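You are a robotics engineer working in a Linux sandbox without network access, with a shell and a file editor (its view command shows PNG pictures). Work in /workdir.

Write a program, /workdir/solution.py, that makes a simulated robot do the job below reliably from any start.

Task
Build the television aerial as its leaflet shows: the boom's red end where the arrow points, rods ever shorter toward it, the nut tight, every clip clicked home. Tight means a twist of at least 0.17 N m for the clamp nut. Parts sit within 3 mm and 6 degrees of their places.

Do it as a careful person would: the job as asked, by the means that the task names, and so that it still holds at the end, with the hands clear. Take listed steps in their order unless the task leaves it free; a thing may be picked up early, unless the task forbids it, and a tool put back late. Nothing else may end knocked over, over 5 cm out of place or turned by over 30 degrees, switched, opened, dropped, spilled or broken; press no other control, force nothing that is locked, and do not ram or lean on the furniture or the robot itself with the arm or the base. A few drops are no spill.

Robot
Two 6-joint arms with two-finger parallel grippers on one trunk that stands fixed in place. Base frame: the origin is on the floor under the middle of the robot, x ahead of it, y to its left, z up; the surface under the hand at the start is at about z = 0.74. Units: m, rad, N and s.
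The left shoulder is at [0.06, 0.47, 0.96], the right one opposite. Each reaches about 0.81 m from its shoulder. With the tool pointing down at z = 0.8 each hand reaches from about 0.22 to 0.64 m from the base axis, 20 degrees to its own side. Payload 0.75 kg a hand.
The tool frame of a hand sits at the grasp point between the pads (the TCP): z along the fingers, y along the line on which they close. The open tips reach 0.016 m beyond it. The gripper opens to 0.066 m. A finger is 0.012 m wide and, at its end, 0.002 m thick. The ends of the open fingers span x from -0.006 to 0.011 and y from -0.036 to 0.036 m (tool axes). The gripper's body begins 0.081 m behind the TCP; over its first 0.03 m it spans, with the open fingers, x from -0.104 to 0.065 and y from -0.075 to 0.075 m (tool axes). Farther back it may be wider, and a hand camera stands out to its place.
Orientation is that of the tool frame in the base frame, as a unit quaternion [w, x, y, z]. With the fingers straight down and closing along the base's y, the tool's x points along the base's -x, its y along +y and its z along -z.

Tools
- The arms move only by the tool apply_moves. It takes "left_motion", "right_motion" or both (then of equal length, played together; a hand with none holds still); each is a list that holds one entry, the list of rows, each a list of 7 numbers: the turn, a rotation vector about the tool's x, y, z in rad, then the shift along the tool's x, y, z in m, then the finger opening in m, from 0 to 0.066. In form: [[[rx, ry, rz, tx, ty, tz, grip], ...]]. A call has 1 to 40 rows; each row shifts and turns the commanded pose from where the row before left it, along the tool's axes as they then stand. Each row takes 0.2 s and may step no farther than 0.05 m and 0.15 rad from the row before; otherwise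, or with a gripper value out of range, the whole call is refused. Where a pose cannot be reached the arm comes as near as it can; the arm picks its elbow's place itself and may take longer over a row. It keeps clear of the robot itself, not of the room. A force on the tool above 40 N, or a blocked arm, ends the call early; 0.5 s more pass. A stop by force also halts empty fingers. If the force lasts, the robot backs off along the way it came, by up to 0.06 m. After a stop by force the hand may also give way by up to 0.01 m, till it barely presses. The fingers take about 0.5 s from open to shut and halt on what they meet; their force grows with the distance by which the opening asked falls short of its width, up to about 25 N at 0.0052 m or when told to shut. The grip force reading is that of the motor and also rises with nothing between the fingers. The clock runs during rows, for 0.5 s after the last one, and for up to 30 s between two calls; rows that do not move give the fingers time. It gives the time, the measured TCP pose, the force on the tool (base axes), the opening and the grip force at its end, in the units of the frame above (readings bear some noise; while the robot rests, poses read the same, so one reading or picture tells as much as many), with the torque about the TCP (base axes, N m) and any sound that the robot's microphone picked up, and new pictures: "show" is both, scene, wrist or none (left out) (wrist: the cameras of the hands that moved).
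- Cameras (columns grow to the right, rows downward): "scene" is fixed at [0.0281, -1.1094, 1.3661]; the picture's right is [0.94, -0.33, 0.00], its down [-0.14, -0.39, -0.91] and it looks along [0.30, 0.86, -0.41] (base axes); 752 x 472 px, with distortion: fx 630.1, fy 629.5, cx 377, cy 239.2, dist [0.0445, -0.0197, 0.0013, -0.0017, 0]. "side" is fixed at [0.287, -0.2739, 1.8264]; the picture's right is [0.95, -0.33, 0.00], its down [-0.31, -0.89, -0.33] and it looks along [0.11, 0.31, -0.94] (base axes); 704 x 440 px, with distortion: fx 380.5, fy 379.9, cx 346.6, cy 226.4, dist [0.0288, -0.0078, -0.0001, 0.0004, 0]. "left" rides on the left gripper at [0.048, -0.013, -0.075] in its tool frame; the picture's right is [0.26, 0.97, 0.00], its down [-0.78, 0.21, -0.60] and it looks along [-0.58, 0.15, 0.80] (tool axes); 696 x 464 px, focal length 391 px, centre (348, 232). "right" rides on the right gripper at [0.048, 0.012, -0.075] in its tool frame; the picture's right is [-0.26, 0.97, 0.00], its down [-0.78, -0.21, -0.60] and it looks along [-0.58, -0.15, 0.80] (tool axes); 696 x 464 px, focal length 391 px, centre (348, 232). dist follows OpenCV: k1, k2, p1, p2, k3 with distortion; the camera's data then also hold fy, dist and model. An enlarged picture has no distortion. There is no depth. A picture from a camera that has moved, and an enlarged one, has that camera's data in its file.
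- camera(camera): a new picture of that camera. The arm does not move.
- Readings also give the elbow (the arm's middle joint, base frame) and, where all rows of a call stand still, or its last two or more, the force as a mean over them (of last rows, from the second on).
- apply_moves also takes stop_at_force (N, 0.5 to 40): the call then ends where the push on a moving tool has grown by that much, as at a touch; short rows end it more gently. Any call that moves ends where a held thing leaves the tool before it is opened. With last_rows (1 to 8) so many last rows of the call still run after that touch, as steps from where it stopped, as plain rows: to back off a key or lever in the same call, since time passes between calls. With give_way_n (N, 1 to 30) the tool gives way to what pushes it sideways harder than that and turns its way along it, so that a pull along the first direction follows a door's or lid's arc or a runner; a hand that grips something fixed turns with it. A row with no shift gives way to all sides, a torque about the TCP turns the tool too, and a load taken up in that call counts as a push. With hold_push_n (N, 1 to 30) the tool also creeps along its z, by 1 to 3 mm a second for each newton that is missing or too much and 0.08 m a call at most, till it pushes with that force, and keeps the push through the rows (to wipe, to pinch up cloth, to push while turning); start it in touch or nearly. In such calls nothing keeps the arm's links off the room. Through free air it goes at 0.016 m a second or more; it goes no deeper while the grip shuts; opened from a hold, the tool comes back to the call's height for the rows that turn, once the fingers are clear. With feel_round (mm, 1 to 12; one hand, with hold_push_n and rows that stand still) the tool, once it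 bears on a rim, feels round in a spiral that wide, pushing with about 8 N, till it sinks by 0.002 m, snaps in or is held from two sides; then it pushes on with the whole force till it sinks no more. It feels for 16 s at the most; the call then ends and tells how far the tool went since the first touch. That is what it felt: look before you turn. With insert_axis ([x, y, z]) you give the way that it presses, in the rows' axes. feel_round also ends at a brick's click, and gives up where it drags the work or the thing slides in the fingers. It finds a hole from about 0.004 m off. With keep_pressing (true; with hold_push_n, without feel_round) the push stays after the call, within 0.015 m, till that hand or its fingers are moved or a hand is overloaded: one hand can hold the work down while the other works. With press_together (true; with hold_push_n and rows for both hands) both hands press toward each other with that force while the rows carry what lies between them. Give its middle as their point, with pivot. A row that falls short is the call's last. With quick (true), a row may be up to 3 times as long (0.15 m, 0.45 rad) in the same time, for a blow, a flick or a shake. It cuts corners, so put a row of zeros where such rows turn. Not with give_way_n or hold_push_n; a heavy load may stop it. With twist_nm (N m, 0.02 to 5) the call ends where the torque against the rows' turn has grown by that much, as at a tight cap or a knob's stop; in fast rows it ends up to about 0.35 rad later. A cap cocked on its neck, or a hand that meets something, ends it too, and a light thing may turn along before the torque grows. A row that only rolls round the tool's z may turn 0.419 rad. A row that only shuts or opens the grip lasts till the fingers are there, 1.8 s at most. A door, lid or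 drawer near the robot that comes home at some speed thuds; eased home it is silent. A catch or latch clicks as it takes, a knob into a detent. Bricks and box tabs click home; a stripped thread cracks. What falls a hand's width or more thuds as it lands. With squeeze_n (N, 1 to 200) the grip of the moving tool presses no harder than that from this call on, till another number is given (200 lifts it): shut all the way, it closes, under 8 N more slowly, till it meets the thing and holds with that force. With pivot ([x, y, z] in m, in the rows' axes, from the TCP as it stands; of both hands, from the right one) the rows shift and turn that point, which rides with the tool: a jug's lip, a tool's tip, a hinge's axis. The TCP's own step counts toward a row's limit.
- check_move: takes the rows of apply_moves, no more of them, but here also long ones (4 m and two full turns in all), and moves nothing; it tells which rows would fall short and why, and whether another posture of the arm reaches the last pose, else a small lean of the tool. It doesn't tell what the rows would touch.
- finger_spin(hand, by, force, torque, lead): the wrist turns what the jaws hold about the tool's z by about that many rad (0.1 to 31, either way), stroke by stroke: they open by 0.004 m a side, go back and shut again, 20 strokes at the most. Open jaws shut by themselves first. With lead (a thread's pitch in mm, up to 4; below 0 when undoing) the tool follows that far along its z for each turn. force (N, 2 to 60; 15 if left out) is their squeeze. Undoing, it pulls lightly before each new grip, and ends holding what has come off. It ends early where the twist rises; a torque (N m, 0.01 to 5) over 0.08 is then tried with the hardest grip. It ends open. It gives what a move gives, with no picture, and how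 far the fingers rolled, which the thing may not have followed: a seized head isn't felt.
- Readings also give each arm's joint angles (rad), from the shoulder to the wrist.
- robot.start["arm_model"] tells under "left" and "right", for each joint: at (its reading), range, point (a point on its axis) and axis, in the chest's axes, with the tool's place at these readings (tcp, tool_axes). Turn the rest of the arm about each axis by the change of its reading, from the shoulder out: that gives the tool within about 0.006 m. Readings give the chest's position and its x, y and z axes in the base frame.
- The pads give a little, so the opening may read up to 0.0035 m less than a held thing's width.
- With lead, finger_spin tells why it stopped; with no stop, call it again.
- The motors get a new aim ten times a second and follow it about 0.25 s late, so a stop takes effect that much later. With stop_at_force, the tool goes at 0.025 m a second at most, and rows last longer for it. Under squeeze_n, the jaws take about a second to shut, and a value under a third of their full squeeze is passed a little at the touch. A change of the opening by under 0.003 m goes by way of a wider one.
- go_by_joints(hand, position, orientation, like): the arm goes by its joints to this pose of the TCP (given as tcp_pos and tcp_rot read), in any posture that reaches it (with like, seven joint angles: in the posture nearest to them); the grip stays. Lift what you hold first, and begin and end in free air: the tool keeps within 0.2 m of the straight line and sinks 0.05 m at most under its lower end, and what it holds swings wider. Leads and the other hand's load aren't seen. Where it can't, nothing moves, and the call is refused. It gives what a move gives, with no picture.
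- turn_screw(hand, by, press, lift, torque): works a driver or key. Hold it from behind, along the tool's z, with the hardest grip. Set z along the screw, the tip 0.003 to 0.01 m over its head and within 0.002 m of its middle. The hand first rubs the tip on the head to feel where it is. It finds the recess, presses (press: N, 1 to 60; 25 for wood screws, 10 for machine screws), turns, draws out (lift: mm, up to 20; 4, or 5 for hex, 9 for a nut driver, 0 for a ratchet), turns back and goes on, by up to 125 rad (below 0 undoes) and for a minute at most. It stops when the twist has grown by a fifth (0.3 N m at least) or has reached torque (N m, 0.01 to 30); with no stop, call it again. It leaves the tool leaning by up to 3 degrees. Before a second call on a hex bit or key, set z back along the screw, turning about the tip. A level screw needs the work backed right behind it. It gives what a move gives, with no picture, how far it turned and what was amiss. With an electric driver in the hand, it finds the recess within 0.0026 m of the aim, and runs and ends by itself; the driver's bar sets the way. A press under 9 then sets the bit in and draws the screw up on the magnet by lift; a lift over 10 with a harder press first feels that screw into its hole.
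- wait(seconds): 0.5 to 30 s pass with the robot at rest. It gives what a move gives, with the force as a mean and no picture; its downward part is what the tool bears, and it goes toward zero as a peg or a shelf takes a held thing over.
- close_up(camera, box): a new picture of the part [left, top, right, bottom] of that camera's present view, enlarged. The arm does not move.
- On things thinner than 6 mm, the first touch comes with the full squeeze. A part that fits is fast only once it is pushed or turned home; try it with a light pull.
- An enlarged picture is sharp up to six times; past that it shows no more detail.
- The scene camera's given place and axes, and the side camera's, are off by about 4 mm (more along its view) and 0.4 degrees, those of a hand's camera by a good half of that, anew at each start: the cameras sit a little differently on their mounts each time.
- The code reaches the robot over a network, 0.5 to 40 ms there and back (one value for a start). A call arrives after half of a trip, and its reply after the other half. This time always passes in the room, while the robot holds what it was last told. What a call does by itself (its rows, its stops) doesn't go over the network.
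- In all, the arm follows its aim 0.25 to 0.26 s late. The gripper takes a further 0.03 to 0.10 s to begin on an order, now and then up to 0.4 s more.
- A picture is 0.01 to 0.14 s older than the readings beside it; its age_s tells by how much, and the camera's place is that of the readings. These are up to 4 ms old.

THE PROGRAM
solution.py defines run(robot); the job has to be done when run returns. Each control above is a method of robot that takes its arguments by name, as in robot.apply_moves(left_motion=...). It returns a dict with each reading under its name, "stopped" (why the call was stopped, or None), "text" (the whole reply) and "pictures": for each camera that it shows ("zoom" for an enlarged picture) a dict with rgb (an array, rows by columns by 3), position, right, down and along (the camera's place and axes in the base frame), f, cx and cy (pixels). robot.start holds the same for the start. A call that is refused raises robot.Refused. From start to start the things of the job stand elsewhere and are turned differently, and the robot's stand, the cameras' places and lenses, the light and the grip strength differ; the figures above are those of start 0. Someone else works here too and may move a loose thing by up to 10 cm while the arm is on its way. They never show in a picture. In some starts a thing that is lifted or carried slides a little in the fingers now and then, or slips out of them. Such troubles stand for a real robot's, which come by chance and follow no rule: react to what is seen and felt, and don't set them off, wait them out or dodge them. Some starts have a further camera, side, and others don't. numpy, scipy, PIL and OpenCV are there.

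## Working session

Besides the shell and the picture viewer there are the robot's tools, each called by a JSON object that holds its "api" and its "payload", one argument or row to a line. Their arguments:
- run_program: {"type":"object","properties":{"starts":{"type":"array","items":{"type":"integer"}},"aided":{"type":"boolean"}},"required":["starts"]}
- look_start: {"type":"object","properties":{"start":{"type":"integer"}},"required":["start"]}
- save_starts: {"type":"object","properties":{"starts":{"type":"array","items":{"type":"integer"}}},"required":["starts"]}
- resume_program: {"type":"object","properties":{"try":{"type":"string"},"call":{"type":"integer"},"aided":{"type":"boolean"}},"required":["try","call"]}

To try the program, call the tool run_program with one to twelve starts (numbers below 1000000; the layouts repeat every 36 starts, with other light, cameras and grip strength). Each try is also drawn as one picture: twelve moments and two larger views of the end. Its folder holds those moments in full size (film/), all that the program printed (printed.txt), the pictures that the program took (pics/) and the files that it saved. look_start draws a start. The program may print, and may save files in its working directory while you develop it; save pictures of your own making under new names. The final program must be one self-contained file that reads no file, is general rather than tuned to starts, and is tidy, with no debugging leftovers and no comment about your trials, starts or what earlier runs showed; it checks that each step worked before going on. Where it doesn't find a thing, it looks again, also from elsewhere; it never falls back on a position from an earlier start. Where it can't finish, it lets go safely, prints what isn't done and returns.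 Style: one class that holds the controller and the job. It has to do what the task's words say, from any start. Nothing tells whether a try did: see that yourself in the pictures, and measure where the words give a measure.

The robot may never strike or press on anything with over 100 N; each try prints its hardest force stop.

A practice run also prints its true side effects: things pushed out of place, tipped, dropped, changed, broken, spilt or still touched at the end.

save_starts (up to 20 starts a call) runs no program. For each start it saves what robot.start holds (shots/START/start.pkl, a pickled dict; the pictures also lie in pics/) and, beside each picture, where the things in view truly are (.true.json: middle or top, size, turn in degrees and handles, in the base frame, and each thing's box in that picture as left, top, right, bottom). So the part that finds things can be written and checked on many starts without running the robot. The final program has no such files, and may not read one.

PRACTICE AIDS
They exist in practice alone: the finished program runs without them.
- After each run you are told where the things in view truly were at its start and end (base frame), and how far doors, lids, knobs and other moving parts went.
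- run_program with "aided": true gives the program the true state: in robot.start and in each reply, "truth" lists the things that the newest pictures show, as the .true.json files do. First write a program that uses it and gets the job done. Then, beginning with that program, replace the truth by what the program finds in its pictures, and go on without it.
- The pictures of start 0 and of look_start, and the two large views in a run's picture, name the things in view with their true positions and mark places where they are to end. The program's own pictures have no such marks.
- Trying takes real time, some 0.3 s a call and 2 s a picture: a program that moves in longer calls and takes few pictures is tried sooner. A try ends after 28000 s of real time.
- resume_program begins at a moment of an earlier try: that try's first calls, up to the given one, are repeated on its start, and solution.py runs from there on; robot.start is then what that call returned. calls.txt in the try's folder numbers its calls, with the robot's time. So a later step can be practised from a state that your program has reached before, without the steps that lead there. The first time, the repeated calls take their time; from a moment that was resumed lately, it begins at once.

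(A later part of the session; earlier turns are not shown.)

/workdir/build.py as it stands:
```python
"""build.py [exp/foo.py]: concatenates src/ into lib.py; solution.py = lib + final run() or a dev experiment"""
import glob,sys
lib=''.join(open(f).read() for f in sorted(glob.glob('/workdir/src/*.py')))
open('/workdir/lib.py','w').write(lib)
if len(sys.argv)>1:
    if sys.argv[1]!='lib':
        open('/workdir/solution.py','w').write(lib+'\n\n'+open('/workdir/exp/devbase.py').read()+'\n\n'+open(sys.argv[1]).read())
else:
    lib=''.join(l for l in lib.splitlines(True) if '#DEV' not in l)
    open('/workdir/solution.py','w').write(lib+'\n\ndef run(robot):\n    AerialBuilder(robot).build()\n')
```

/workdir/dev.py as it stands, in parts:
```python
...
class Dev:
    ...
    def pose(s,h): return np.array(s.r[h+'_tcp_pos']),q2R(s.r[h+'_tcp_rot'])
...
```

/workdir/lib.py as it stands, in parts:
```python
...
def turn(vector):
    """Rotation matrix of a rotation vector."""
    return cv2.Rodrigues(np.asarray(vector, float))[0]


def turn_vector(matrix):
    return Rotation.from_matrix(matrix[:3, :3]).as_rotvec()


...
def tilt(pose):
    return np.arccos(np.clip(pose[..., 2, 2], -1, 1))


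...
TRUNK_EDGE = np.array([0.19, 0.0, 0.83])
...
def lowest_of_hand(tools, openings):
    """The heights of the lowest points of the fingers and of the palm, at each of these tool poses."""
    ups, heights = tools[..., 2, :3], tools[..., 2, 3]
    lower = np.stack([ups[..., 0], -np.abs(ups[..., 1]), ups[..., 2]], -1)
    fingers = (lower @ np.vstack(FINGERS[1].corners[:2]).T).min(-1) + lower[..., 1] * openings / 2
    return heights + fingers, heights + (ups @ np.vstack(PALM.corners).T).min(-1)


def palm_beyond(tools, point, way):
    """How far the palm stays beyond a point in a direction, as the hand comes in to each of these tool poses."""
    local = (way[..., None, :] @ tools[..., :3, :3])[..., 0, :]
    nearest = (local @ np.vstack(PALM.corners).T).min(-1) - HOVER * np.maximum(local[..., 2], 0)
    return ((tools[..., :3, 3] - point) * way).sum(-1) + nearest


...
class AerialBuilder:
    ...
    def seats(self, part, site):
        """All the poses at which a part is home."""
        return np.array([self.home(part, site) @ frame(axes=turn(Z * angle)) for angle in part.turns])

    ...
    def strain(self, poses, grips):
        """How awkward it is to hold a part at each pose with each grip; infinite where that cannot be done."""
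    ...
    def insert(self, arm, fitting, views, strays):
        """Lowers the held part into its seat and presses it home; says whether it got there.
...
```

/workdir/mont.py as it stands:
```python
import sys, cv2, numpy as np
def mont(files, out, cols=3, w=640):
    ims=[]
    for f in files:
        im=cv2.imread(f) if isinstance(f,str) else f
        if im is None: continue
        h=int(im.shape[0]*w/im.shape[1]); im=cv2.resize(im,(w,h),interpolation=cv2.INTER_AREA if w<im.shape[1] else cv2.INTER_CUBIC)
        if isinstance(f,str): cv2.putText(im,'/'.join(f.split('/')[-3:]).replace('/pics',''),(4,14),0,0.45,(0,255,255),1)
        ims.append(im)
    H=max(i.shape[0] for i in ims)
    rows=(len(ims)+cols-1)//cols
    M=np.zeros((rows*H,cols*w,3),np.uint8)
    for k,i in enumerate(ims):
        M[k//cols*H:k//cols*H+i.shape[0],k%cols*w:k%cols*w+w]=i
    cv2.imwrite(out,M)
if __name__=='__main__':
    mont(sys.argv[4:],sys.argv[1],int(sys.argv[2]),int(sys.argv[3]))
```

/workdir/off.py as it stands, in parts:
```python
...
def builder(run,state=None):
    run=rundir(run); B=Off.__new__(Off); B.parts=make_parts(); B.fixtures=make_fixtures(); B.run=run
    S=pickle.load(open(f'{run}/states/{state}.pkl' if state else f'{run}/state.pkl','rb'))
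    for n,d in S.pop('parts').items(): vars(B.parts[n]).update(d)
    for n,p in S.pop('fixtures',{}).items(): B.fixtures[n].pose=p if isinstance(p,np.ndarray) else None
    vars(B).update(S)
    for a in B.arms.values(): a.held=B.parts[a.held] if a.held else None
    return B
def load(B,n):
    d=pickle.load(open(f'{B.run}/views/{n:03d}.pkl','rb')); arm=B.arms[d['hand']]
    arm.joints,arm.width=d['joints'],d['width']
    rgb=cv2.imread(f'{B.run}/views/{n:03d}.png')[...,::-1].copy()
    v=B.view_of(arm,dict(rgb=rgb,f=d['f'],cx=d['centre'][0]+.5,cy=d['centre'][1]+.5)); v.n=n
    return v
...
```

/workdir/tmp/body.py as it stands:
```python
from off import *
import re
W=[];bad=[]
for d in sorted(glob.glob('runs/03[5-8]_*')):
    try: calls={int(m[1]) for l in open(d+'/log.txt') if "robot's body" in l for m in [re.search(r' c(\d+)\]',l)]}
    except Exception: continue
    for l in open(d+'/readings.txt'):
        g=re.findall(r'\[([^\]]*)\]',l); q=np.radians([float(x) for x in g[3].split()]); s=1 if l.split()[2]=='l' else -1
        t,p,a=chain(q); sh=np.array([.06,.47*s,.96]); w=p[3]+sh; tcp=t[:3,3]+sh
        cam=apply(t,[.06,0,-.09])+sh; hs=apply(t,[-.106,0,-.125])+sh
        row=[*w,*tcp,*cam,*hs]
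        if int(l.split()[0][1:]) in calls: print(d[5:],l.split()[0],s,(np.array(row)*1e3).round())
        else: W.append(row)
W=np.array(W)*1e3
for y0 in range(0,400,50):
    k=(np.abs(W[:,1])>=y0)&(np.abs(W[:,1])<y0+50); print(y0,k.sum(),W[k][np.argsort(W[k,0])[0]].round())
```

```bash
cd /workdir; cat tmp/b2.py; cat off.py | head -80; cat ed.py; cat exp/devbase.py; cat exp/res.py; cat rep.sh
```

```text
import sys; sys.path.insert(0,'/workdir')
from off import *
B=builder('045_start8')
for k in (353,372):
    what,part,last,found=getfit(B,k); v=load(B,last[1][-1]); p0=part.pose
    try: B.track(part,[v],0.004)
    except RuntimeError as e: print(e)
    print(difference(part.pose,p0)*1e3)
for st in (117,122):
    try: B=builder('045_start8',st)
    except Exception as e: print(e); continue
    b=B.parts['boom']; print(b.pose[:3,3]*1e3,turn_vector(b.pose)*57.3,tilt(b.pose),B.table)
    for n,p in B.parts.items():
        if p is not b and gap_between((b.shape,b.pose),(p.shape,p.pose),0.05)<0.05: print(n,gap_between((b.shape,b.pose),(p.shape,p.pose),0.05))
    g=B.pickups(b); print(len(g.cost), [round(float(B.approach(b,pick(g,i),B.bodies(b))[0]),1) for i in range(min(12,len(g.cost)))])
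"""offline helper: load dev views, states and fits.  python3 off.py RUN f1 f2 ... draws fits (vN = plain view) to tmp/m.png"""
import pickle, numpy as np, cv2, sys, glob, time, os
import lib; from lib import *
from mont import mont
np.set_printoptions(precision=2, suppress=True, linewidth=200)
class Off(AerialBuilder):
    def say(self,*a): print(*[('%.3g' % x if isinstance(x, float) else x) for x in a])
    def note(self,what,part,found,step): print(what,part.name,found.met.round(),found.shown.round(),step*1e3)
def rundir(run): return run if os.path.isdir(str(run)) else sorted(glob.glob(f'/workdir/runs/{run}*'))[0]
def builder(run,state=None):
    run=rundir(run); B=Off.__new__(Off); B.parts=make_parts(); B.fixtures=make_fixtures(); B.run=run
    S=pickle.load(open(f'{run}/states/{state}.pkl' if state else f'{run}/state.pkl','rb'))
    for n,d in S.pop('parts').items(): vars(B.parts[n]).update(d)
    for n,p in S.pop('fixtures',{}).items(): B.fixtures[n].pose=p if isinstance(p,np.ndarray) else None
    vars(B).update(S)
    for a in B.arms.values(): a.held=B.parts[a.held] if a.held else None
    return B
def load(B,n):
    d=pickle.load(open(f'{B.run}/views/{n:03d}.pkl','rb')); arm=B.arms[d['hand']]
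    arm.joints,arm.width=d['joints'],d['width']
    rgb=cv2.imread(f'{B.run}/views/{n:03d}.png')[...,::-1].copy()
    v=B.view_of(arm,dict(rgb=rgb,f=d['f'],cx=d['centre'][0]+.5,cy=d['centre'][1]+.5)); v.n=n
    return v
def draw(B,v,bodies,occ=(),g=.8,scale=1,im=None,col=(0,255,0)):
    if im is None:
        im=(255*(v.rgb[...,::-1]/255.)**g).astype(np.uint8).copy()
        if scale!=1: im=cv2.resize(im,None,fx=scale,fy=scale,interpolation=cv2.INTER_CUBIC)
    for sh,po in bodies:
        o=B.outline(sh,po,v,5/scale); o=pick(o,~B.hidden(v,o.world,list(bodies)+list(occ)+v.blockers))
        for p,r in zip((o.pixels+.5)*scale-.5,o.rim): cv2.circle(im,tuple(int(x) for x in np.round(p*16)),10,col if r else (255,255,0),-1,cv2.LINE_AA,4)
    return im
def getfit(B,k):
    what,name,poses,last,found=pickle.load(open(f'{B.run}/fits/{k}.pkl','rb'))
    for n,(p,f) in poses.items(): B.parts[n].pose,B.parts[n].fitting=p,f
    part=B.parts[name]; return what,part,last,found
def showfit(B,k,scale=1,crop=False):
    what,part,last,found=getfit(B,k); v=load(B,last[1][-1])
    if part.pose is None: part.pose=found.pose
    im=draw(B,v,[(B.whole_shape(part),found.seen[-1])],B.bodies(*B.family(part)),scale=scale)
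    if crop:
        c=(B.project(v,apply(v.tool,[0.003,0,.015]) if what=='hold' or len(B.family(part))>1 else apply(found.seen[-1],part.shape.centre))*scale).astype(int)
        im=cv2.getRectSubPix(im,(696,464),(float(c[0]),float(c[1])))
    cv2.putText(im,f'f{k} {what} {part.name} v{v.n} {found.met[-1]:.0f}/{found.shown[-1]:.0f}',(4,16),0,.55,(0,255,255),2); return im
if __name__=='__main__':
    B=builder(sys.argv[1]); ims=[]
    for a in sys.argv[2:]:
        ims.append(f'{B.run}/views/{int(a[1:]):03d}.png' if a[0]=='v' else showfit(B,int(a[1:]),3,True) if a[0]=='z' else showfit(B,int(a.lstrip('f'))))
    mont(ims,'tmp/m.png',2 if len(ims)<5 else 3,696 if len(ims)<5 else 600)
def sub(f,a,b,n=1):
    f='/workdir/src/'+f if '/' not in f else f
    import glob; f=glob.glob(f+'*')[0] if not f.endswith('.py') else f
    s=open(f).read(); assert s.count(a)>=1,(f,a); open(f,'w').write(s.replace(a,b) if n==0 else s.replace(a,b,n))
def between(f,a,b,new):
    import glob; f=glob.glob('/workdir/src/'+f+'*')[0]; s=open(f).read(); i=s.index(a); j=s.index(b,i) if b else len(s)
    open(f,'w').write(s[:i]+new+s[j:])
import fcntl, gc, ctypes, resource, pickle, time, os, traceback
np.set_printoptions(precision=1, suppress=True, linewidth=220)
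MUTABLE = ('pose', 'fitting', 'source', 'lost', 'shifts', 'spoiled', 'mirages')
MAXT, MAXREAL = 14, 3600
class Enough(Exception): pass
class Dev(AerialBuilder):
    def __init__(self, robot, state=None):
        self.logf = open('log.txt', 'w'); self.nview = 0; self.t0 = time.time(); self.truth = {}; self.nfit = 0; self.restored = state is not None
        for d in ('views', 'fits', 'states'): os.makedirs(d, exist_ok=True)
        if state is None: return super().__init__(robot)
        self.robot = robot; self.sited, self.sound, self.loose_place, self.clicks = False, None, np.zeros(3), 0; self.parts = make_parts()
        S = pickle.load(open(state, 'rb')); self.fixtures = make_fixtures()
        for n, d in S.pop('parts').items(): vars(self.parts[n]).update(d)
        for n, p in S.pop('fixtures').items(): self.fixtures[n].pose = p
        S.setdefault('loose_place', S.pop('pop_place', np.zeros(3))); vars(self).update(S)
        for a in self.arms.values(): a.held = self.parts[a.held] if a.held else None
        self.read(robot.start)
    def calibrate(self, views):
        self.lock = open('/tmp/aerial_lock%d' % (os.getpid() // 3 % 2), 'a'); fcntl.flock(self.lock, fcntl.LOCK_EX)
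        super().calibrate(views)
    def look_over(self):
        if not self.restored:
            try: super().look_over()
            finally: self.found = None; gc.collect(); ctypes.CDLL('libc.so.6').malloc_trim(0); self.lock.close()
            self.say('MISSING', [n for n, p in self.parts.items() if p.pose is None])
    def save(self, tag=''):
        S = {k: getattr(self, k) for k in ('table', 'station', 'tight', 'sited', 'sound', 'loose_place', 'clicks')}
        S['arms'] = {h: Record(**{**vars(a), 'held': a.held.name if a.held else None}) for h, a in self.arms.items()}
        S['parts'] = {n: {k: getattr(p, k) for k in MUTABLE} for n, p in self.parts.items()}
        S['fixtures'] = {n: f.pose for n, f in self.fixtures.items()}
        pickle.dump(S, open('states/%d.pkl' % self.robot._n, 'wb')); pickle.dump(S, open('state.pkl', 'wb')); self.say('SAVED', tag, 'real', int(time.time() - self.t0), 'cpu', int(time.process_time()), 'MB', resource.getrusage(0).ru_maxrss // 1024)
    def seat(self, part, plan):
        super().seat(part, plan); self.say('DONE', part.name)
    troubles = 0
    def say(self, *a):
        self.say0(*a)
        if a[0] == 'TROUBLE': self.troubles += 1
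        if a[0] == 'SAVED' and a[1] != 'end' and (self.troubles >= MAXT or time.time() - self.t0 > MAXREAL): raise Enough()
    def say0(self, *a):
        print('[%s c%d]' % (self.reply.get('time_s'), self.robot._n), *[('%.3g' % x if isinstance(x, float) else x) for x in a], file=self.logf, flush=True)
    def fit(self, shape, pose, views, weight, around=(), reaches=(9, 5, 3), slack=VIEW_SLACK):
        found = super().fit(shape, pose, views, weight, around, reaches, slack)
        found.last = (pose, [getattr(v, 'n', -1) for v in views], weight, reaches, slack)
        return found
    def note(self, what, part, found, step):
        pickle.dump((what, part.name, {n: (p.pose, p.fitting) for n, p in self.parts.items()}, found.last, found), open('fits/%d.pkl' % self.nfit, 'wb'))
        self.say(' f%d' % self.nfit, what, part.name, 'v', found.last[1][-2:], '%.2f of %d' % (found.met[-1] / (found.shown[-1] + 8) if what != 'find' else found.score, found.shown[-1]), step * 1e3); self.nfit += 1
    def read(self, reply):
        super().read(reply)
        with open('readings.txt', 'a') as f:
            for h, a in self.arms.items():
                if not a.parked: print('c%d' % self.robot._n, reply['time_s'], h[0], a.tool[:3, 3] * 1e3, 'F', np.array(reply[h + '_ft_force']), 'T', np.array(reply[h + '_wrist_torque']) * 100, 'q', np.degrees(a.joints), 'w %.1f %.0f' % (a.width * 1e3, reply[h + '_finger_force']), file=f)
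        for t in reply.get('truth', []): self.truth[t['name']] = t
        extra = [l for l in reply['text'].split('\n') if not l.startswith(('left_', 'right_', 'time_s', 'chest', 'stops so far')) and 'joints allow' not in l]
        if extra or reply['stopped']: self.say('   ROBOT', extra or reply['stopped'])
    def view_of(self, arm, picture):
        v = super().view_of(arm, picture); v.n = self.nview; self.nview += 1
        cv2.imwrite('views/%03d.png' % v.n, v.rgb[..., ::-1], [cv2.IMWRITE_PNG_COMPRESSION, 1])
        pickle.dump(dict(hand=arm.hand, joints=v.joints, width=v.width, f=v.f, centre=v.centre, call=self.robot._n), open('views/%03d.pkl' % v.n, 'wb'))
        return v
def at(x, y, z, d): return frame([x, y, z], turn(Z * np.radians(d)))
def whole(robot, state=None):
    B = Dev(robot, state)
    try: B.build()
    except Enough: print('ABORT')
    except Exception: B.say(traceback.format_exc()); print('CRASH')
    B.save('end'); print('troubles', B.troubles)
import glob
def run(robot):
    """resumes from the saved state whose tool position agrees with the robot's"""
    def miss(f):
        S = pickle.load(open(f, 'rb'))
        return sum(np.abs(np.delete(robot.start[h + '_joint angles'], 2) * JOINT_SIGNS[h] - S['arms'][h].joints).sum() for h in HANDS)
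    whole(robot, min(open('/workdir/tmp/resume.txt').read().split(), key=miss))
#!/bin/bash
# rep.sh RUN : short report of a batch
for d in runs/$1_*; do echo "== $d $(tail -1 $d/log.txt | cut -c1-70) done:$(grep -c DONE $d/log.txt) sights:$(grep -c sight $d/log.txt)"; grep "TROUBLE\|pop\|thud\|crack\|press\|Error\|MISSING \['\|stopped\|torques" $d/log.txt | grep -v "torque grew" | cut -c1-150 | head -${2:-12}; done
```

```bash
cd /workdir; ls runs/045_start5; ls runs | tail -12; grep -n "TROUBLE\|seat\|shift" runs/045_start8/log.txt | head -60
```

```text
calls.txt
film
film.png
fits
log.txt
pics
printed.txt
readings.txt
solution.py
state.pkl
states
views
044_start4
044_start7
044_start8
044_start9
045_start15
045_start16
045_start18
045_start19
045_start40
045_start5
045_start6
045_start8
28:[39.5 c15] shift dipole right 0.287 [ 510.8 -478.1  748.3] -150
39:[97.2 c29] shift red director left 1.9 [332.8  45.9 740.3] -29.7
50:[128.3 c43] shift orange director right 1.88 [ 385.1 -353.8  740.3] 150
60:[155.3 c56] shift purple director left 2.84 [457.2 146.6 748.3] 90.3
71:[188.8 c71] shift foot right 0.66 [405.  -70.  740.3] 90
82:[218.4 c82] seat knob right 1.78 [ 12.5   1.8 -99.2]
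107:[246.4 c102] shift red director right 1.32 [ 509.5 -253.1  740.3] -120
120:[271.5 c117] TROUBLE no arm can get at the boom
123:[284.7 c122] seat boom right 1.07 [  -1.5    0.3 -100. ]
151:[330.5 c144] seat washer right 1.79 [  -0.4   -0.3 -100. ]
181:[355.2 c165] seat nut right 0.873 [  8.3   9.5 -99.2]
241:[612.7 c273] seat red director right 0.392 [  -0.8   -0.7 -100. ]
259:[632.0 c287] shift brown director left 1.47 [307.7  70.7 740.3] -180
272:[664.5 c303] seat brown director right 1.11 [ 12.2  -0.7 -99.2]
348:[737.4 c361] seat orange director right 0.924 [ 11.1   1.4 -99.4]
424:[800.9 c417] seat yellow director left 1.94 [ 24.5   0.6 -97. ]
449:[829.7 c437] seat green director left 6.57 [ 49.6  -0.1 -86.8]
474:[868.6 c458] seat blue director left 7.56 [ 60.5   0.5 -79.7]
502:[895.1 c479] seat purple director left 0.433 [  -0.2    0.5 -100. ]
528:[920.2 c499] shift grey director left 11.8 [356.8 221.  748.3] -89.7
540:[951.1 c513] seat grey director left 0.362 [  -0.2    0.7 -100. ]
562:[977.1 c530] seat dipole right 0.0473 [   0.1    0.5 -100. ]
581:[1005.9 c546] seat balun right 6.59 [ -0.6 -25.5 -96.7]
607:[1040.7 c565] seat cover right 0.336 [  -0.5    0.1 -100. ]
628:[1068.9 c581] seat bracket right 0.506 [  -0.1    0.6 -100. ]
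653:[1100.2 c600] seat low reflector right 2.34 [  -1.6   -0.  -100. ]
678:[1127.6 c618] TROUBLE the foot is not where it was
683:[1155.9 c630] seat low reflector right 2.35 [  -1.2    0.2 -100. ]
714:[1202.7 c653] TROUBLE the foot is not where it was
719:[1229.5 c665] seat low reflector right 3.84 [  -1.     0.4 -100. ]
741:[1272.3 c682] seat high reflector right 0.352 [  -1.1    0.8 -100. ]
```

```bash
cd /workdir; export OMP_NUM_THREADS=1; python3 build.py lib; cat > tmp/b3.py <<'E'
import sys; sys.path.insert(0,'/workdir')
from off import *
B=builder('045_start8',117)
b=B.parts['boom']; print(b.pose[:3,3]*1e3,turn_vector(b.pose)*57.3,tilt(b.pose),B.table, B.fixtures['cradle'].pose[:3,3])
g=b.grips; tools=b.pose@g.tool
sh=np.array([a.shoulder for a in B.arms.values()])[g.hand]
lean=np.pi-tilt(tools)
gaps=np.max([palm_beyond(tools, TRUNK_EDGE, turn(-Y * angle) @ X) for angle in np.linspace(0, np.pi / 2, 5)],0)
f,p=lowest_of_hand(tools,g.width+0.006)
st=B.strain(b.pose,g)
for i in np.argsort(lean)[:20]: print(g.hand[i],round(lean[i],2),round(gaps[i],3),round(f[i]-B.table,4),round(p[i]-B.table,3),st[i],g.seats[i])
E
python3 tmp/b3.py; sed -n 105,124p runs/045_start8/log.txt
```

```text
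[269.4  -78.09 740.67] [  0.17  -0.01 -91.63] 0.002662871903633137 0.7402568650253027 [ 0.31 -0.15  0.74]
0 0.0 0.015 0.0103 0.092 inf True
1 0.0 0.015 0.0103 0.092 inf True
1 0.0 0.015 0.0103 0.092 inf True
0 0.0 0.015 0.0103 0.092 inf True
1 0.13 0.012 0.0097 0.084 inf True
0 0.13 0.012 0.0097 0.084 inf True
0 0.13 0.011 0.0097 0.094 inf True
1 0.13 0.011 0.0097 0.094 inf True
1 0.13 0.011 0.0097 0.083 inf True
0 0.13 0.011 0.0097 0.083 inf True
1 0.13 0.01 0.0097 0.095 inf True
0 0.13 0.01 0.0097 0.095 inf True
1 0.26 0.008 0.0092 0.074 inf True
0 0.26 0.008 0.0092 0.074 inf True
0 0.26 0.007 0.0092 0.094 inf True
1 0.26 0.007 0.0092 0.094 inf True
1 0.26 0.006 0.0092 0.073 inf True
0 0.26 0.006 0.0092 0.073 inf True
1 0.26 0.005 0.0091 0.094 inf True
0 0.26 0.005 0.0091 0.094 inf True
[246.4 c102] DONE knob
[246.4 c102] SAVED  real 285 cpu 48 MB 525
[246.4 c102] shift red director right 1.32 [ 509.5 -253.1  740.3] -120
[249.3 c103]  f58 track red director v [59] 0.70 of 149 [-1.5 -0.2  0.3 -1.5 -0.2 -4.5]
[250.7 c104]  f59 track red director v [59, 60] 0.65 of 196 [ 0.5  1.   1.  -2.2  1.2 -0.7]
[252.7 c105]    settle [ 0.4 -0.4 -1.3 -2.7  0.4 -2.1] 0.3
[254.2 c106]    settle [-1.8  1.7  1.1  7.6 -1.3  2.2] -2.5
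[255.7 c107]    settle [ 1.6  0.1  3.6  1.8 -2.9  1.4] -3
[257.2 c108]    settle [-1.1 -0.8  1.  -1.5  4.2  1.3] -1.9
[258.4 c109] gripped red director 10.9 12 29
[258.4 c109]    off [ 1.2 -0.6 -1.   2.9  4.3 -3.5]
[259.9 c110]  f60 hold red director v [61] 0.59 of 196 [-0.1 -0.6 -0.6  3.6 -0.  -1.6]
[265.4 c112]  f61 hold red director v [62] 0.62 of 198 [-0.1 -0.   0.1 -2.5  3.  -1. ]
[271.5 c117]  f62 track red director v [63] 0.72 of 152 [-1.1 -0.5 -2.   2.   1.8 -8.8]
[271.5 c117] SAVED  real 311 cpu 49 MB 525
[271.5 c117] TROUBLE no arm can get at the boom
[271.5 c117] SAVED  real 311 cpu 49 MB 525
[284.7 c122]  f63 find boom v [67, 68] 0.79 of 260 [0.]
[284.7 c122] seat boom right 1.07 [  -1.5    0.3 -100. ]
[299.7 c123]  f64 track boom v [69] 0.93 of 366 [-3.   0.8  0.9 -7.2 -1.5  2.3]
```

```bash
cd /workdir; export OMP_NUM_THREADS=1; cat body.py; grep -h "robot itself\|own body\|clear of" runs/04*/log.txt | cut -c1-250 | sort | uniq -c | sort -rn | head
```

```text
from off import *
import re
PC=np.vstack(PALM.corners)
for d in sorted(glob.glob('runs/03[6-8]_*')+glob.glob('runs/044_*')):
    try: calls={int(m[1]) for l in open(d+'/log.txt') if "robot's body" in l for m in [re.search(r' c(\d+)\]',l)]}
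    except Exception: continue
    last=None
    for l in open(d+'/readings.txt'):
        c=int(l.split()[0][1:])
        if c not in calls and not ('044_start9' in d and c==302): continue
        g=re.findall(r'\[([^\]]*)\]',l); q=np.radians([float(x) for x in g[3].split()]); s=1 if l.split()[2]=='l' else -1
        t,p,a=chain(q); sh=np.array([.06,.47*s,.96]); w=p[3]+sh; P=apply(t,PC)+sh
        if last is not None and np.abs(w-last).max()<.006: continue
        last=w; k=np.argmin(P[:,0]+P[:,2]); k2=np.argmin(P[:,0]); r=np.hypot(*(P-sh)[:,:2].T)
        print(d[5:],c,s,'wrist',(w*1e3).round(),'low',(P[k]*1e3).round(),'near',(P[k2]*1e3).round(),'r %.0f z %.0f'%(r.min()*1e3,P[r.argmin(),2]*1e3))
```

```bash
cd /workdir; export OMP_NUM_THREADS=1; python3 body.py | cut -c1-170; grep -h "robot's body" runs/04*/log.txt | cut -c1-300 | head -5
```

```text
036_start11 29 -1 wrist [146. -16. 918.] low [173. -39. 799.] near [123.  19. 891.] r 417 z 832
036_start14 28 1 wrist [144.  -9. 919.] low [175. -25. 801.] near [121.  27. 894.] r 429 z 841
036_start6 230 1 wrist [147.  -3. 899.] low [181.  13. 782.] near [124. -39. 873.] r 443 z 814
036_start6 234 1 wrist [142.  -9. 916.] low [172. -42. 801.] near [119. -44. 890.] r 447 z 831
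038_start1 599 1 wrist [141. 135. 969.] low [171. 157. 822.] near [112. 168. 946.] r 289 z 876
038_start11 29 -1 wrist [148. -14. 919.] low [173. -37. 800.] near [125.  21. 892.] r 418 z 832
038_start6 226 1 wrist [146.  -3. 900.] low [177. -36. 785.] near [123. -38. 874.] r 442 z 816
038_start6 230 1 wrist [141.  -6. 911.] low [172. -37. 795.] near [119. -41. 884.] r 442 z 827
038_start6 475 1 wrist [195.  85. 923.] low [143. 168. 852.] near [143. 168. 852.] r 277 z 875
038_start6 489 1 wrist [232.   9. 941.] low [151.  76. 835.] near [138.  53. 878.] r 365 z 865
044_start8 426 -1 wrist [ 219. -342. 1005.] low [ 146. -362.  878.] near [ 130. -398.  945.] r 99 z 901
044_start8 441 -1 wrist [ 192. -306.  978.] low [ 178. -341.  838.] near [ 149. -331.  976.] r 133 z 859
044_start8 458 -1 wrist [ 234. -354.  968.] low [ 168. -359.  835.] near [ 154. -339.  878.] r 138 z 883
044_start8 476 -1 wrist [ 190. -304.  980.] low [ 176. -339.  840.] near [ 147. -329.  978.] r 132 z 918
044_start8 479 -1 wrist [ 181. -312.  974.] low [ 163. -353.  836.] near [ 138. -379.  879.] r 115 z 859
044_start9 302 1 wrist [182. -27. 941.] low [199.   2. 799.] near [153.   7. 919.] r 455 z 847
044_start9 303 1 wrist [179. -22. 956.] low [197.   9. 815.] near [149.  10. 935.] r 447 z 864
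[881.4 c426]    ROBOT ["right hand out of reach, approached as far as the arm can: row 18 (row 18: the arm would meet the robot's body; short by 0.001 m and 0.122 rad)"]
[882.7 c427]    ROBOT ["right hand out of reach, approached as far as the arm can: row 1 (row 1: the arm would meet the robot's body; short by 0.003 m and 0.087 rad)"]
[883.5 c428]    ROBOT ["right hand out of reach, approached as far as the arm can: row 1 (row 1: the arm would meet the robot's body; short by 0.007 m and 0.017 rad)"]
[884.3 c429]    ROBOT ["right hand out of reach, approached as far as the arm can: row 1 (row 1: the arm would meet the robot's body; short by 0.005 m and 0.0 rad)"]
[885.0 c430]    ROBOT ["right hand out of reach, approached as far as the arm can: row 1 (row 1: the arm would meet the robot's body; short by 0.005 m and 0.0 rad)"]
```

```bash
cd /workdir; grep -n "c30[0-4]\]" runs/044_start9/log.txt | cut -c1-260; grep "^c30[0-4] " runs/044_start9/readings.txt; grep -n "TROUBLE" runs/045_start6/log.txt | head -20; grep -n "TROUBLE\|pop" runs/045_start40/log.txt | head
```

```text
282:[620.3 c303]    ROBOT ["stopped in row 2 (left hand): the force on the tool passed its limit at 40 N (the readings are from after the stop) (hand on the robot's body); the commanded pose is now the measured one"]
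283:[620.3 c303] TROUBLE the arm was stopped: stopped in row 2 (left hand): the force on the tool passed its limit at 40 N (the readings are from after the stop) (hand on the robot's body); the commanded pose is now the measured one
284:[620.3 c303] SAVED  real 734 cpu 50 MB 503
285:[620.3 c303] seat brown director right 0.424 [   0.8    0.5 -100. ]
c300 616.9 l [307.7 -41.3 774.6] F [-0.8  2.9 -1.2] T [  3. -12.  -5.] q [-75.2  51.8  74.   48.2  56.1 -15.9] w 4.6 33
c301 617.8 l [307.7 -41.6 774.8] F [-1.1  1.1 -1. ] T [ 3. -6. -3.] q [-75.2  51.8  73.9  48.1  56.1 -15.9] w 23.5 0
c302 619.1 l [297.9 -35.4 792.2] F [ 11.9 -17.5 -12.2] T [-12. -20.  -2.] q [-76.2  48.9  76.   47.3  58.3 -16.3] w 23.5 0
c303 620.3 l [297.9 -22.8 808.9] F [ 1.6 -5.8 -0.8] T [25. -4. 26.] q [-76.4  46.3  77.8  47.2  61.3 -17.6] w 65.6 0
c304 624.5 l [ 303.   500.6 1019.5] F [-1.2 -1.  -7.6] T [ 13. -31.   6.] q [  8.1 -20.7 119.3  -1.2  84.7   4.3] w 65.6 0
294:[552.1 c290] TROUBLE the fingers did not close on the red director
302:[591.3 c303] TROUBLE the fingers did not close on the red director
310:[631.8 c316] TROUBLE the fingers did not close on the red director
318:[670.5 c329] TROUBLE the fingers did not close on the red director
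326:[710.4 c342] TROUBLE the fingers did not close on the red director
334:[748.2 c355] TROUBLE the fingers did not close on the red director
342:[787.3 c368] TROUBLE the fingers did not close on the red director
350:[825.2 c381] TROUBLE the fingers did not close on the red director
357:[858.6 c389] TROUBLE the arm was stopped: stopped in row 6 (left hand): the force on the tool passed its limit at 43 N (the readings are from after the stop); the commanded pose is now the measured one
363:[872.1 c392] TROUBLE the arm was stopped: stopped in row 6 (left hand): the force on the tool passed its limit at 50 N (the readings are from after the stop); the commanded pose is now the measured one
575:[1038.1 c535]    ROBOT ['heard: pop']
624:[1117.2 c590] TROUBLE the cover is not where it was
627:[1129.8 c595] TROUBLE the foot is not where it was
634:[1279.2 c637] TROUBLE no arm can get at the cover
642:[1323.4 c650] TROUBLE the fingers did not close on the cover
647:[1347.1 c656] TROUBLE the cover is not where it was
655:[1378.8 c668] TROUBLE the fingers did not close on the cover
658:[1391.6 c673] TROUBLE no arm can get at the cover
663:[1420.8 c679] TROUBLE the cover is not where it was
668:[1447.9 c685] TROUBLE the cover is not where it was
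```

```bash
cd /workdir; cat > tmp/b4.py <<'E'
import json,glob,pickle,numpy as np
for s in range(20):
    fs=glob.glob(f'shots/{s}/pics/*scene*.true.json')
    if not fs: continue
    T={}
    for f in glob.glob(f'shots/{s}/pics/*.true.json'):
        d=json.load(open(f)); d=d if isinstance(d,list) else d.get('things',d)
        for t in d: T[t['name']]=t
    if s==1: print(list(T)); print([T[k] for k in T if 'boom' in k])
    print(s,[(k,T[k].get('middle') or T[k].get('top'),T[k].get('turn_deg',T[k].get('turn'))) for k in T if 'boom' in k or 'cradle' in k or 'rest' in k], 'minx',min((T[k].get('middle') or T[k].get('top'))[0] for k in T))
E
python3 tmp/b4.py | cut -c1-600
```

```text
Traceback (most recent call last):
  File "/workdir/tmp/b4.py", line 10, in <module>
    print(s,[(k,T[k].get('middle') or T[k].get('top'),T[k].get('turn_deg',T[k].get('turn'))) for k in T if 'boom' in k or 'cradle' in k or 'rest' in k], 'minx',min((T[k].get('middle') or T[k].get('top'))[0] for k in T))
                                                                                                                                                                ~~~^^^^^^^^^^^^^^^^^^^^^^^^^^^^^^^^^^^^^^^^^^^^^^^^^^^^^^^
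  File "/workdir/tmp/b4.py", line 10, in <genexpr>
    print(s,[(k,T[k].get('middle') or T[k].get('top'),T[k].get('turn_deg',T[k].get('turn'))) for k in T if 'boom' in k or 'cradle' in k or 'rest' in k], 'minx',min((T[k].get('middle') or T[k].get('top'))[0] for k in T))
                                                                                                                                                                    ~~~~~~~~~~~~~~~~~~~~~~~~~~~~~~~~~~~~~~~^^^
TypeError: 'NoneType' object is not subscriptable
```

```bash
cd /workdir; ls shots/8 shots/8/pics; python3 -c "
import json
d=json.load(open('shots/8/pics/000_scene.true.json'))
print(json.dumps(d)[:1800])"
```

```text
shots/8:
pics
start.pkl

shots/8/pics:
000_left.json
000_left.png
000_left.true.json
000_right.json
000_right.png
000_right.true.json
000_scene.json
000_scene.png
000_scene.true.json
000_side.json
000_side.png
000_side.true.json
{"time_s": 0.0, "things": [{"name": "aerial foot", "centre": [0.573, -0.188, 0.784], "size": [0.18, 0.114, 0.088], "yaw": 52.0, "tilt": 0, "foot_top_z": [0.74, 0.828], "box": [396, 198, 473, 265]}, {"name": "aerial boom", "centre": [0.271, -0.075, 0.747], "size": [0.442, 0.015, 0.015], "yaw": -91.0, "tilt": 0, "foot_top_z": [0.74, 0.755], "box": [252, 182, 298, 304]}, {"name": "washer", "centre": [0.335, -0.478, 0.757], "size": [0.012, 0.012, 0.002], "yaw": -90.0, "tilt": 0, "foot_top_z": [0.756, 0.758], "box": [363, 359, 372, 366]}, {"name": "balun board", "centre": [0.671, -0.333, 0.748], "size": [0.024, 0.028, 0.016], "yaw": 173.0, "tilt": 0, "foot_top_z": [0.74, 0.756], "box": [509, 260, 529, 275]}, {"name": "clamp nut", "centre": [0.304, -0.377, 0.752], "size": [0.022, 0.022, 0.016], "yaw": -3.0, "tilt": 28, "foot_top_z": [0.738, 0.765], "box": [320, 317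, 335, 332]}, {"name": "gain knob", "centre": [0.34, -0.576, 0.752], "size": [0.022, 0.022, 0.016], "yaw": -12.0, "tilt": 33, "foot_top_z": [0.739, 0.766], "box": [387, 408, 407, 428]}, {"name": "brown director", "centre": [0.519, 0.263, 0.758], "size": [0.012, 0.156, 0.021], "yaw": 121.0, "tilt": 0, "foot_top_z": [0.748, 0.769], "box": [321, 136, 364, 156]}, {"name": "red director", "centre": [0.388, 0.147, 0.758], "size": [0.012, 0.149, 0.021], "yaw": -59.0, "tilt": 0, "foot_top_z": [0.748, 0.769], "box": [278, 160, 327, 184]}, {"name": "orange director", "centre": [0.413, 0.009, 0.75], "size": [0.012, 0.142, 0.021], "yaw": 26.0, "tilt": 0, "foot_top_z": [0.74, 0.761], "box": [308, 187, 354, 212]}, {"name": "yellow director", "centre": [0.354, 0.285, 0.757], "size": [0.012, 0.135, 0.021], "yaw": -166.0, "tilt": 20, "foot_top_z": [0.727, 0.786], "box": [268, 148, 288, 159]}, {"name": "green director", "centre": [0.
```

```bash
cd /workdir; cat > tmp/b4.py <<'E'
import json,glob,pickle,numpy as np
for s in range(20):
    T={}
    for f in glob.glob(f'shots/{s}/pics/*.true.json'):
        for t in json.load(open(f))['things']: T[t['name']]=t
    if not T: continue
    c=lambda t:t.get('centre') or t.get('top') or t.get('middle')
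    try: fx=pickle.load(open(f'tmp/found{s}.pkl','rb'))[1]['cradle'][:2,3].round(3)
    except Exception as e: fx=None
    b=T['aerial boom']
    k=min(T,key=lambda k:c(T[k])[0])
    print(s,c(b),b['yaw'],b['tilt'],'cradle',fx,'| minx',k,c(T[k]), '| maxx', max(c(t)[0] for t in T.values()))
E
python3 tmp/b4.py | cut -c1-200
```

```text
0 [0.315, 0.055, 0.763] -88.0 0 cradle None | minx gain knob [0.298, -0.356, 0.756] | maxx 0.712
1 [0.269, 0.067, 0.763] -91.0 0 cradle [0.269 0.07 ] | minx aerial boom [0.269, 0.067, 0.763] | maxx 0.664
2 [0.31, -0.094, 0.763] -95.0 0 cradle [0.333 0.014] | minx grey director [0.282, 0.258, 0.75] | maxx 0.657
3 [0.378, -0.038, 0.752] 90.0 1 cradle [ 0.299 -0.094] | minx yellow director [0.268, 0.267, 0.758] | maxx 0.623
4 [0.345, -0.098, 0.763] -99.0 0 cradle [ 0.341 -0.095] | minx purple director [0.307, 0.242, 0.758] | maxx 0.704
5 [0.317, -0.001, 0.763] -86.0 0 cradle [0.314 0.004] | minx aerial boom [0.317, -0.001, 0.763] | maxx 0.702
6 [0.313, -0.094, 0.763] -85.0 0 cradle [ 0.322 -0.105] | minx aerial boom [0.313, -0.094, 0.763] | maxx 0.685
7 [0.318, 0.108, 0.763] -91.0 0 cradle [0.313 0.11 ] | minx yellow director [0.298, 0.543, 0.756] | maxx 0.695
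8 [0.271, -0.075, 0.747] -91.0 0 cradle [ 0.31  -0.153] | minx aerial boom [0.271, -0.075, 0.747] | maxx 0.701
9 [0.316, 0.013, 0.763] -94.0 0 cradle [0.321 0.014] | minx aerial boom [0.316, 0.013, 0.763] | maxx 0.684
10 [0.361, -0.08, 0.757] -86.0 3 cradle [ 0.332 -0.061] | minx yellow director [0.318, 0.251, 0.758] | maxx 0.712
11 [0.279, -0.014, 0.747] 92.0 90 cradle [0.322 0.009] | minx aerial boom [0.279, -0.014, 0.747] | maxx 0.711
12 [0.38, 0.006, 0.747] -92.0 0 cradle [0.324 0.025] | minx gain knob [0.297, -0.38, 0.756] | maxx 0.647
13 [0.33, -0.043, 0.763] -90.0 0 cradle [ 0.333 -0.039] | minx balun board [0.288, -0.339, 0.754] | maxx 0.709
14 [0.392, 0.093, 0.747] -99.0 90 cradle [0.328 0.108] | minx yellow director [0.32, 0.448, 0.758] | maxx 0.703
15 [0.368, -0.024, 0.751] 88.0 1 cradle [0.334 0.   ] | minx yellow director [0.32, 0.348, 0.758] | maxx 0.695
16 [0.329, -0.045, 0.763] -92.0 0 cradle [ 0.33  -0.044] | minx purple director [0.313, 0.395, 0.755] | maxx 0.691
17 [0.339, 0.001, 0.763] 95.0 0 cradle [0.334 0.018] | minx gain knob [0.296, -0.339, 0.756] | maxx 0.697
18 [0.315, -0.104, 0.763] -95.0 0 cradle [ 0.312 -0.101] | minx balun board [0.289, -0.475, 0.755] | maxx 0.69
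19 [0.314, -0.004, 0.763] -86.0 0 cradle [ 0.315 -0.001] | minx yellow director [0.31, 0.37, 0.758] | maxx 0.699
```

```bash
cd /workdir; sed -n 275,312p runs/045_start6/log.txt | cut -c1-200; sed -n 560,580p runs/045_start40/log.txt | cut -c1-200
```

```text
[458.9 c245]    settle [-0.3  1.   0.1  1.8 -0.3  2.9] 0.6
[470.7 c248] stroke 5.39 0.0414 False 20.9
[482.6 c252]  f158 track foot v [111] 0.55 of 719 [-0.  -0.  -0.1  0.4 -0.7 -1.5]
[484.2 c253]    settle [ 0.4  0.1  1.7 -0.3 -1.  -4.8] -1.2
[485.8 c254]    settle [ 0.2  0.1  0.9  0.8  0.3 -2.8] 0.6
[496.8 c257]    ROBOT ['stopped in row 38 (right hand): the torque grew by the amount asked; the commanded pose is now the measured one']
[496.8 c257] stroke 5.37 -0.0715 True 20.9
[509.2 c261]  f159 track foot v [112] 0.55 of 738 [-0.6 -0.3 -0.1 -1.5  1.7  6.3]
[510.8 c262]    settle [ 1.7  0.9  2.1  6.9 -4.8 -2.2] -1.6
[512.3 c263]    settle [ 0.7 -0.8 -0.1  1.3 -2.2 -3.6] -0.7
[525.2 c277] torques [ 7.1 19.   8.   5.   5.  12.  13.1 16.1 25.1 31.9 25.1 26.1]
[530.3 c281]  f160 track foot v [113] 0.67 of 825 [ 0.4  0.2  0.7 -0.7 -6.7 -7.2]
[530.3 c281]  f161 check nut v [113] 0.52 of 102 [  0.2  -0.8   0.6 -17.   -6.    3. ]
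[530.3 c281] SAVED  real 720 cpu 53 MB 528
[530.3 c281] shift red director left 15.8 [277.7  21.7 740.8] -1.94
[542.5 c283]  f162 track red director v [114] 0.66 of 123 [ 1.2 -0.1  0.  -1.8 -1.5 -2. ]
[543.8 c284]  f163 track red director v [114, 115] 0.63 of 173 [ 0.4 -0.1 -0.2 -4.1 -4.1  2.6]
[545.6 c285]    settle [-0.4 -5.5 -3.7 -0.4  4.3 -2.6] 16
[548.1 c287] gripped red director 0 6 23.7
[552.1 c290] TROUBLE the fingers did not close on the red director
[552.1 c290] SAVED  real 740 cpu 56 MB 528
[564.9 c295]  f164 find red director v [119, 120] 0.63 of 155 [0.]
[564.9 c295] shift red director left 15.8 [277.7  21.7 740.8] -1.94
[581.8 c296]  f165 track red director v [121] 0.54 of 174 [ 0.6 -2.  -0.6  0.1 -2.6 -1.1]
[583.3 c297]  f166 track red director v [121, 122] 0.51 of 184 [-0.5  0.2  0.1 -0.3 -0.9  1.7]
[585.3 c298]    settle [-1.7 -7.2 -4.  -2.4  9.  -5.9] 13.3
[587.8 c300] gripped red director 0 6 24.6
[591.3 c303] TROUBLE the fingers did not close on the red director
[591.3 c303] SAVED  real 785 cpu 67 MB 528
[607.8 c308]  f167 find red director v [126, 127] 0.65 of 157 [0.]
[607.8 c308] shift red director left 17.3 [277.7  21.7 740.8] -1.94
[621.9 c309]  f168 track red director v [128] 0.68 of 121 [ 1.3 -0.2  0.2 -0.5 -2.8 -6.9]
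[623.5 c310]  f169 track red director v [128, 129] 0.66 of 190 [ 0.  -0.3 -0.3 -3.  -3.7  6.2]
[625.5 c311]    settle [ 0.4 -6.4 -3.9 -0.4  1.5 -0. ] 12
[627.9 c313] gripped red director 0 6 26
[631.8 c316] TROUBLE the fingers did not close on the red director
[631.8 c316] SAVED  real 824 cpu 79 MB 528
[644.8 c321]  f170 find red director v [130, 134] 0.64 of 156 [0.]
[1019.0 c523]  f289 track foot v [206, 207] 0.62 of 568 [ 0.3 -0.2 -0.2 -1.1 -1.9 -0.3]
[1019.0 c523] sight low reflector [ 0.1  0.3  1.  -0.7 -0.6  0.7]
[1020.5 c524]    ROBOT ['heard: snap']
[1025.0 c528]  f290 track foot v [208] 0.65 of 644 [ 0.2  0.2  0.6 -0.3  1.4  0.5]
[1025.0 c528]  f291 check low reflector v [208] 0.61 of 156 [  0.2  -0.1  -0.5  -5.2 -13.8  -3. ]
[1025.0 c528] DONE low reflector
[1025.0 c528] SAVED  real 1196 cpu 72 MB 507
[1025.0 c528] seat high reflector right 0.712 [  -0.6    1.  -100. ]
[1027.5 c529]  f292 track high reflector v [209] 0.75 of 144 [-0.8 -0.3 -2.3  1.6  1.3 -0.3]
[1028.9 c530]  f293 track high reflector v [209, 210] 0.70 of 181 [ 0.1 -0.4 -0.5  1.4  0.5  0.9]
[1031.0 c531]    settle [ 1.3  0.8  1.3  2.2 -3.8 -4. ] -0.8
[1032.6 c532]    settle [-0.5 -0.9 -1.  -3.  -0.8 -1.3] -0.9
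[1033.7 c533] gripped high reflector 10.8 12 32.6
[1033.7 c533]    off [ 0.6 -0.8  1.   3.1 -0.4  1.2]
[1035.4 c534]  f294 hold high reflector v [211] 0.62 of 158 [-0.1 -0.2 -0.6 -1.  -7.8 -2.8]
[1038.1 c535]    ROBOT ['heard: pop']
[1038.1 c536]  f295 hold high reflector v [212] 0.64 of 165 [ -0.3   0.    0.1   1.8 -20.3   4.4]
[1038.1 c536]  f296 track foot v [212] 0.46 of 880 [ -1.4   0.1  -1.   -1.4   2.2 -12.1]
[1038.1 c536] sight high reflector [ 0.3 -1.5 24.6 -5.9  4.9  6.2]
[1039.2 c538]  f297 hold high reflector v [213] 0.63 of 163 [-0.   0.   0.  -1.1 -3.  -1.4]
[1039.2 c538]  f298 track foot v [212, 213] 0.45 of 922 [0.1 0.2 0.4 0.5 0.6 2. ]
```

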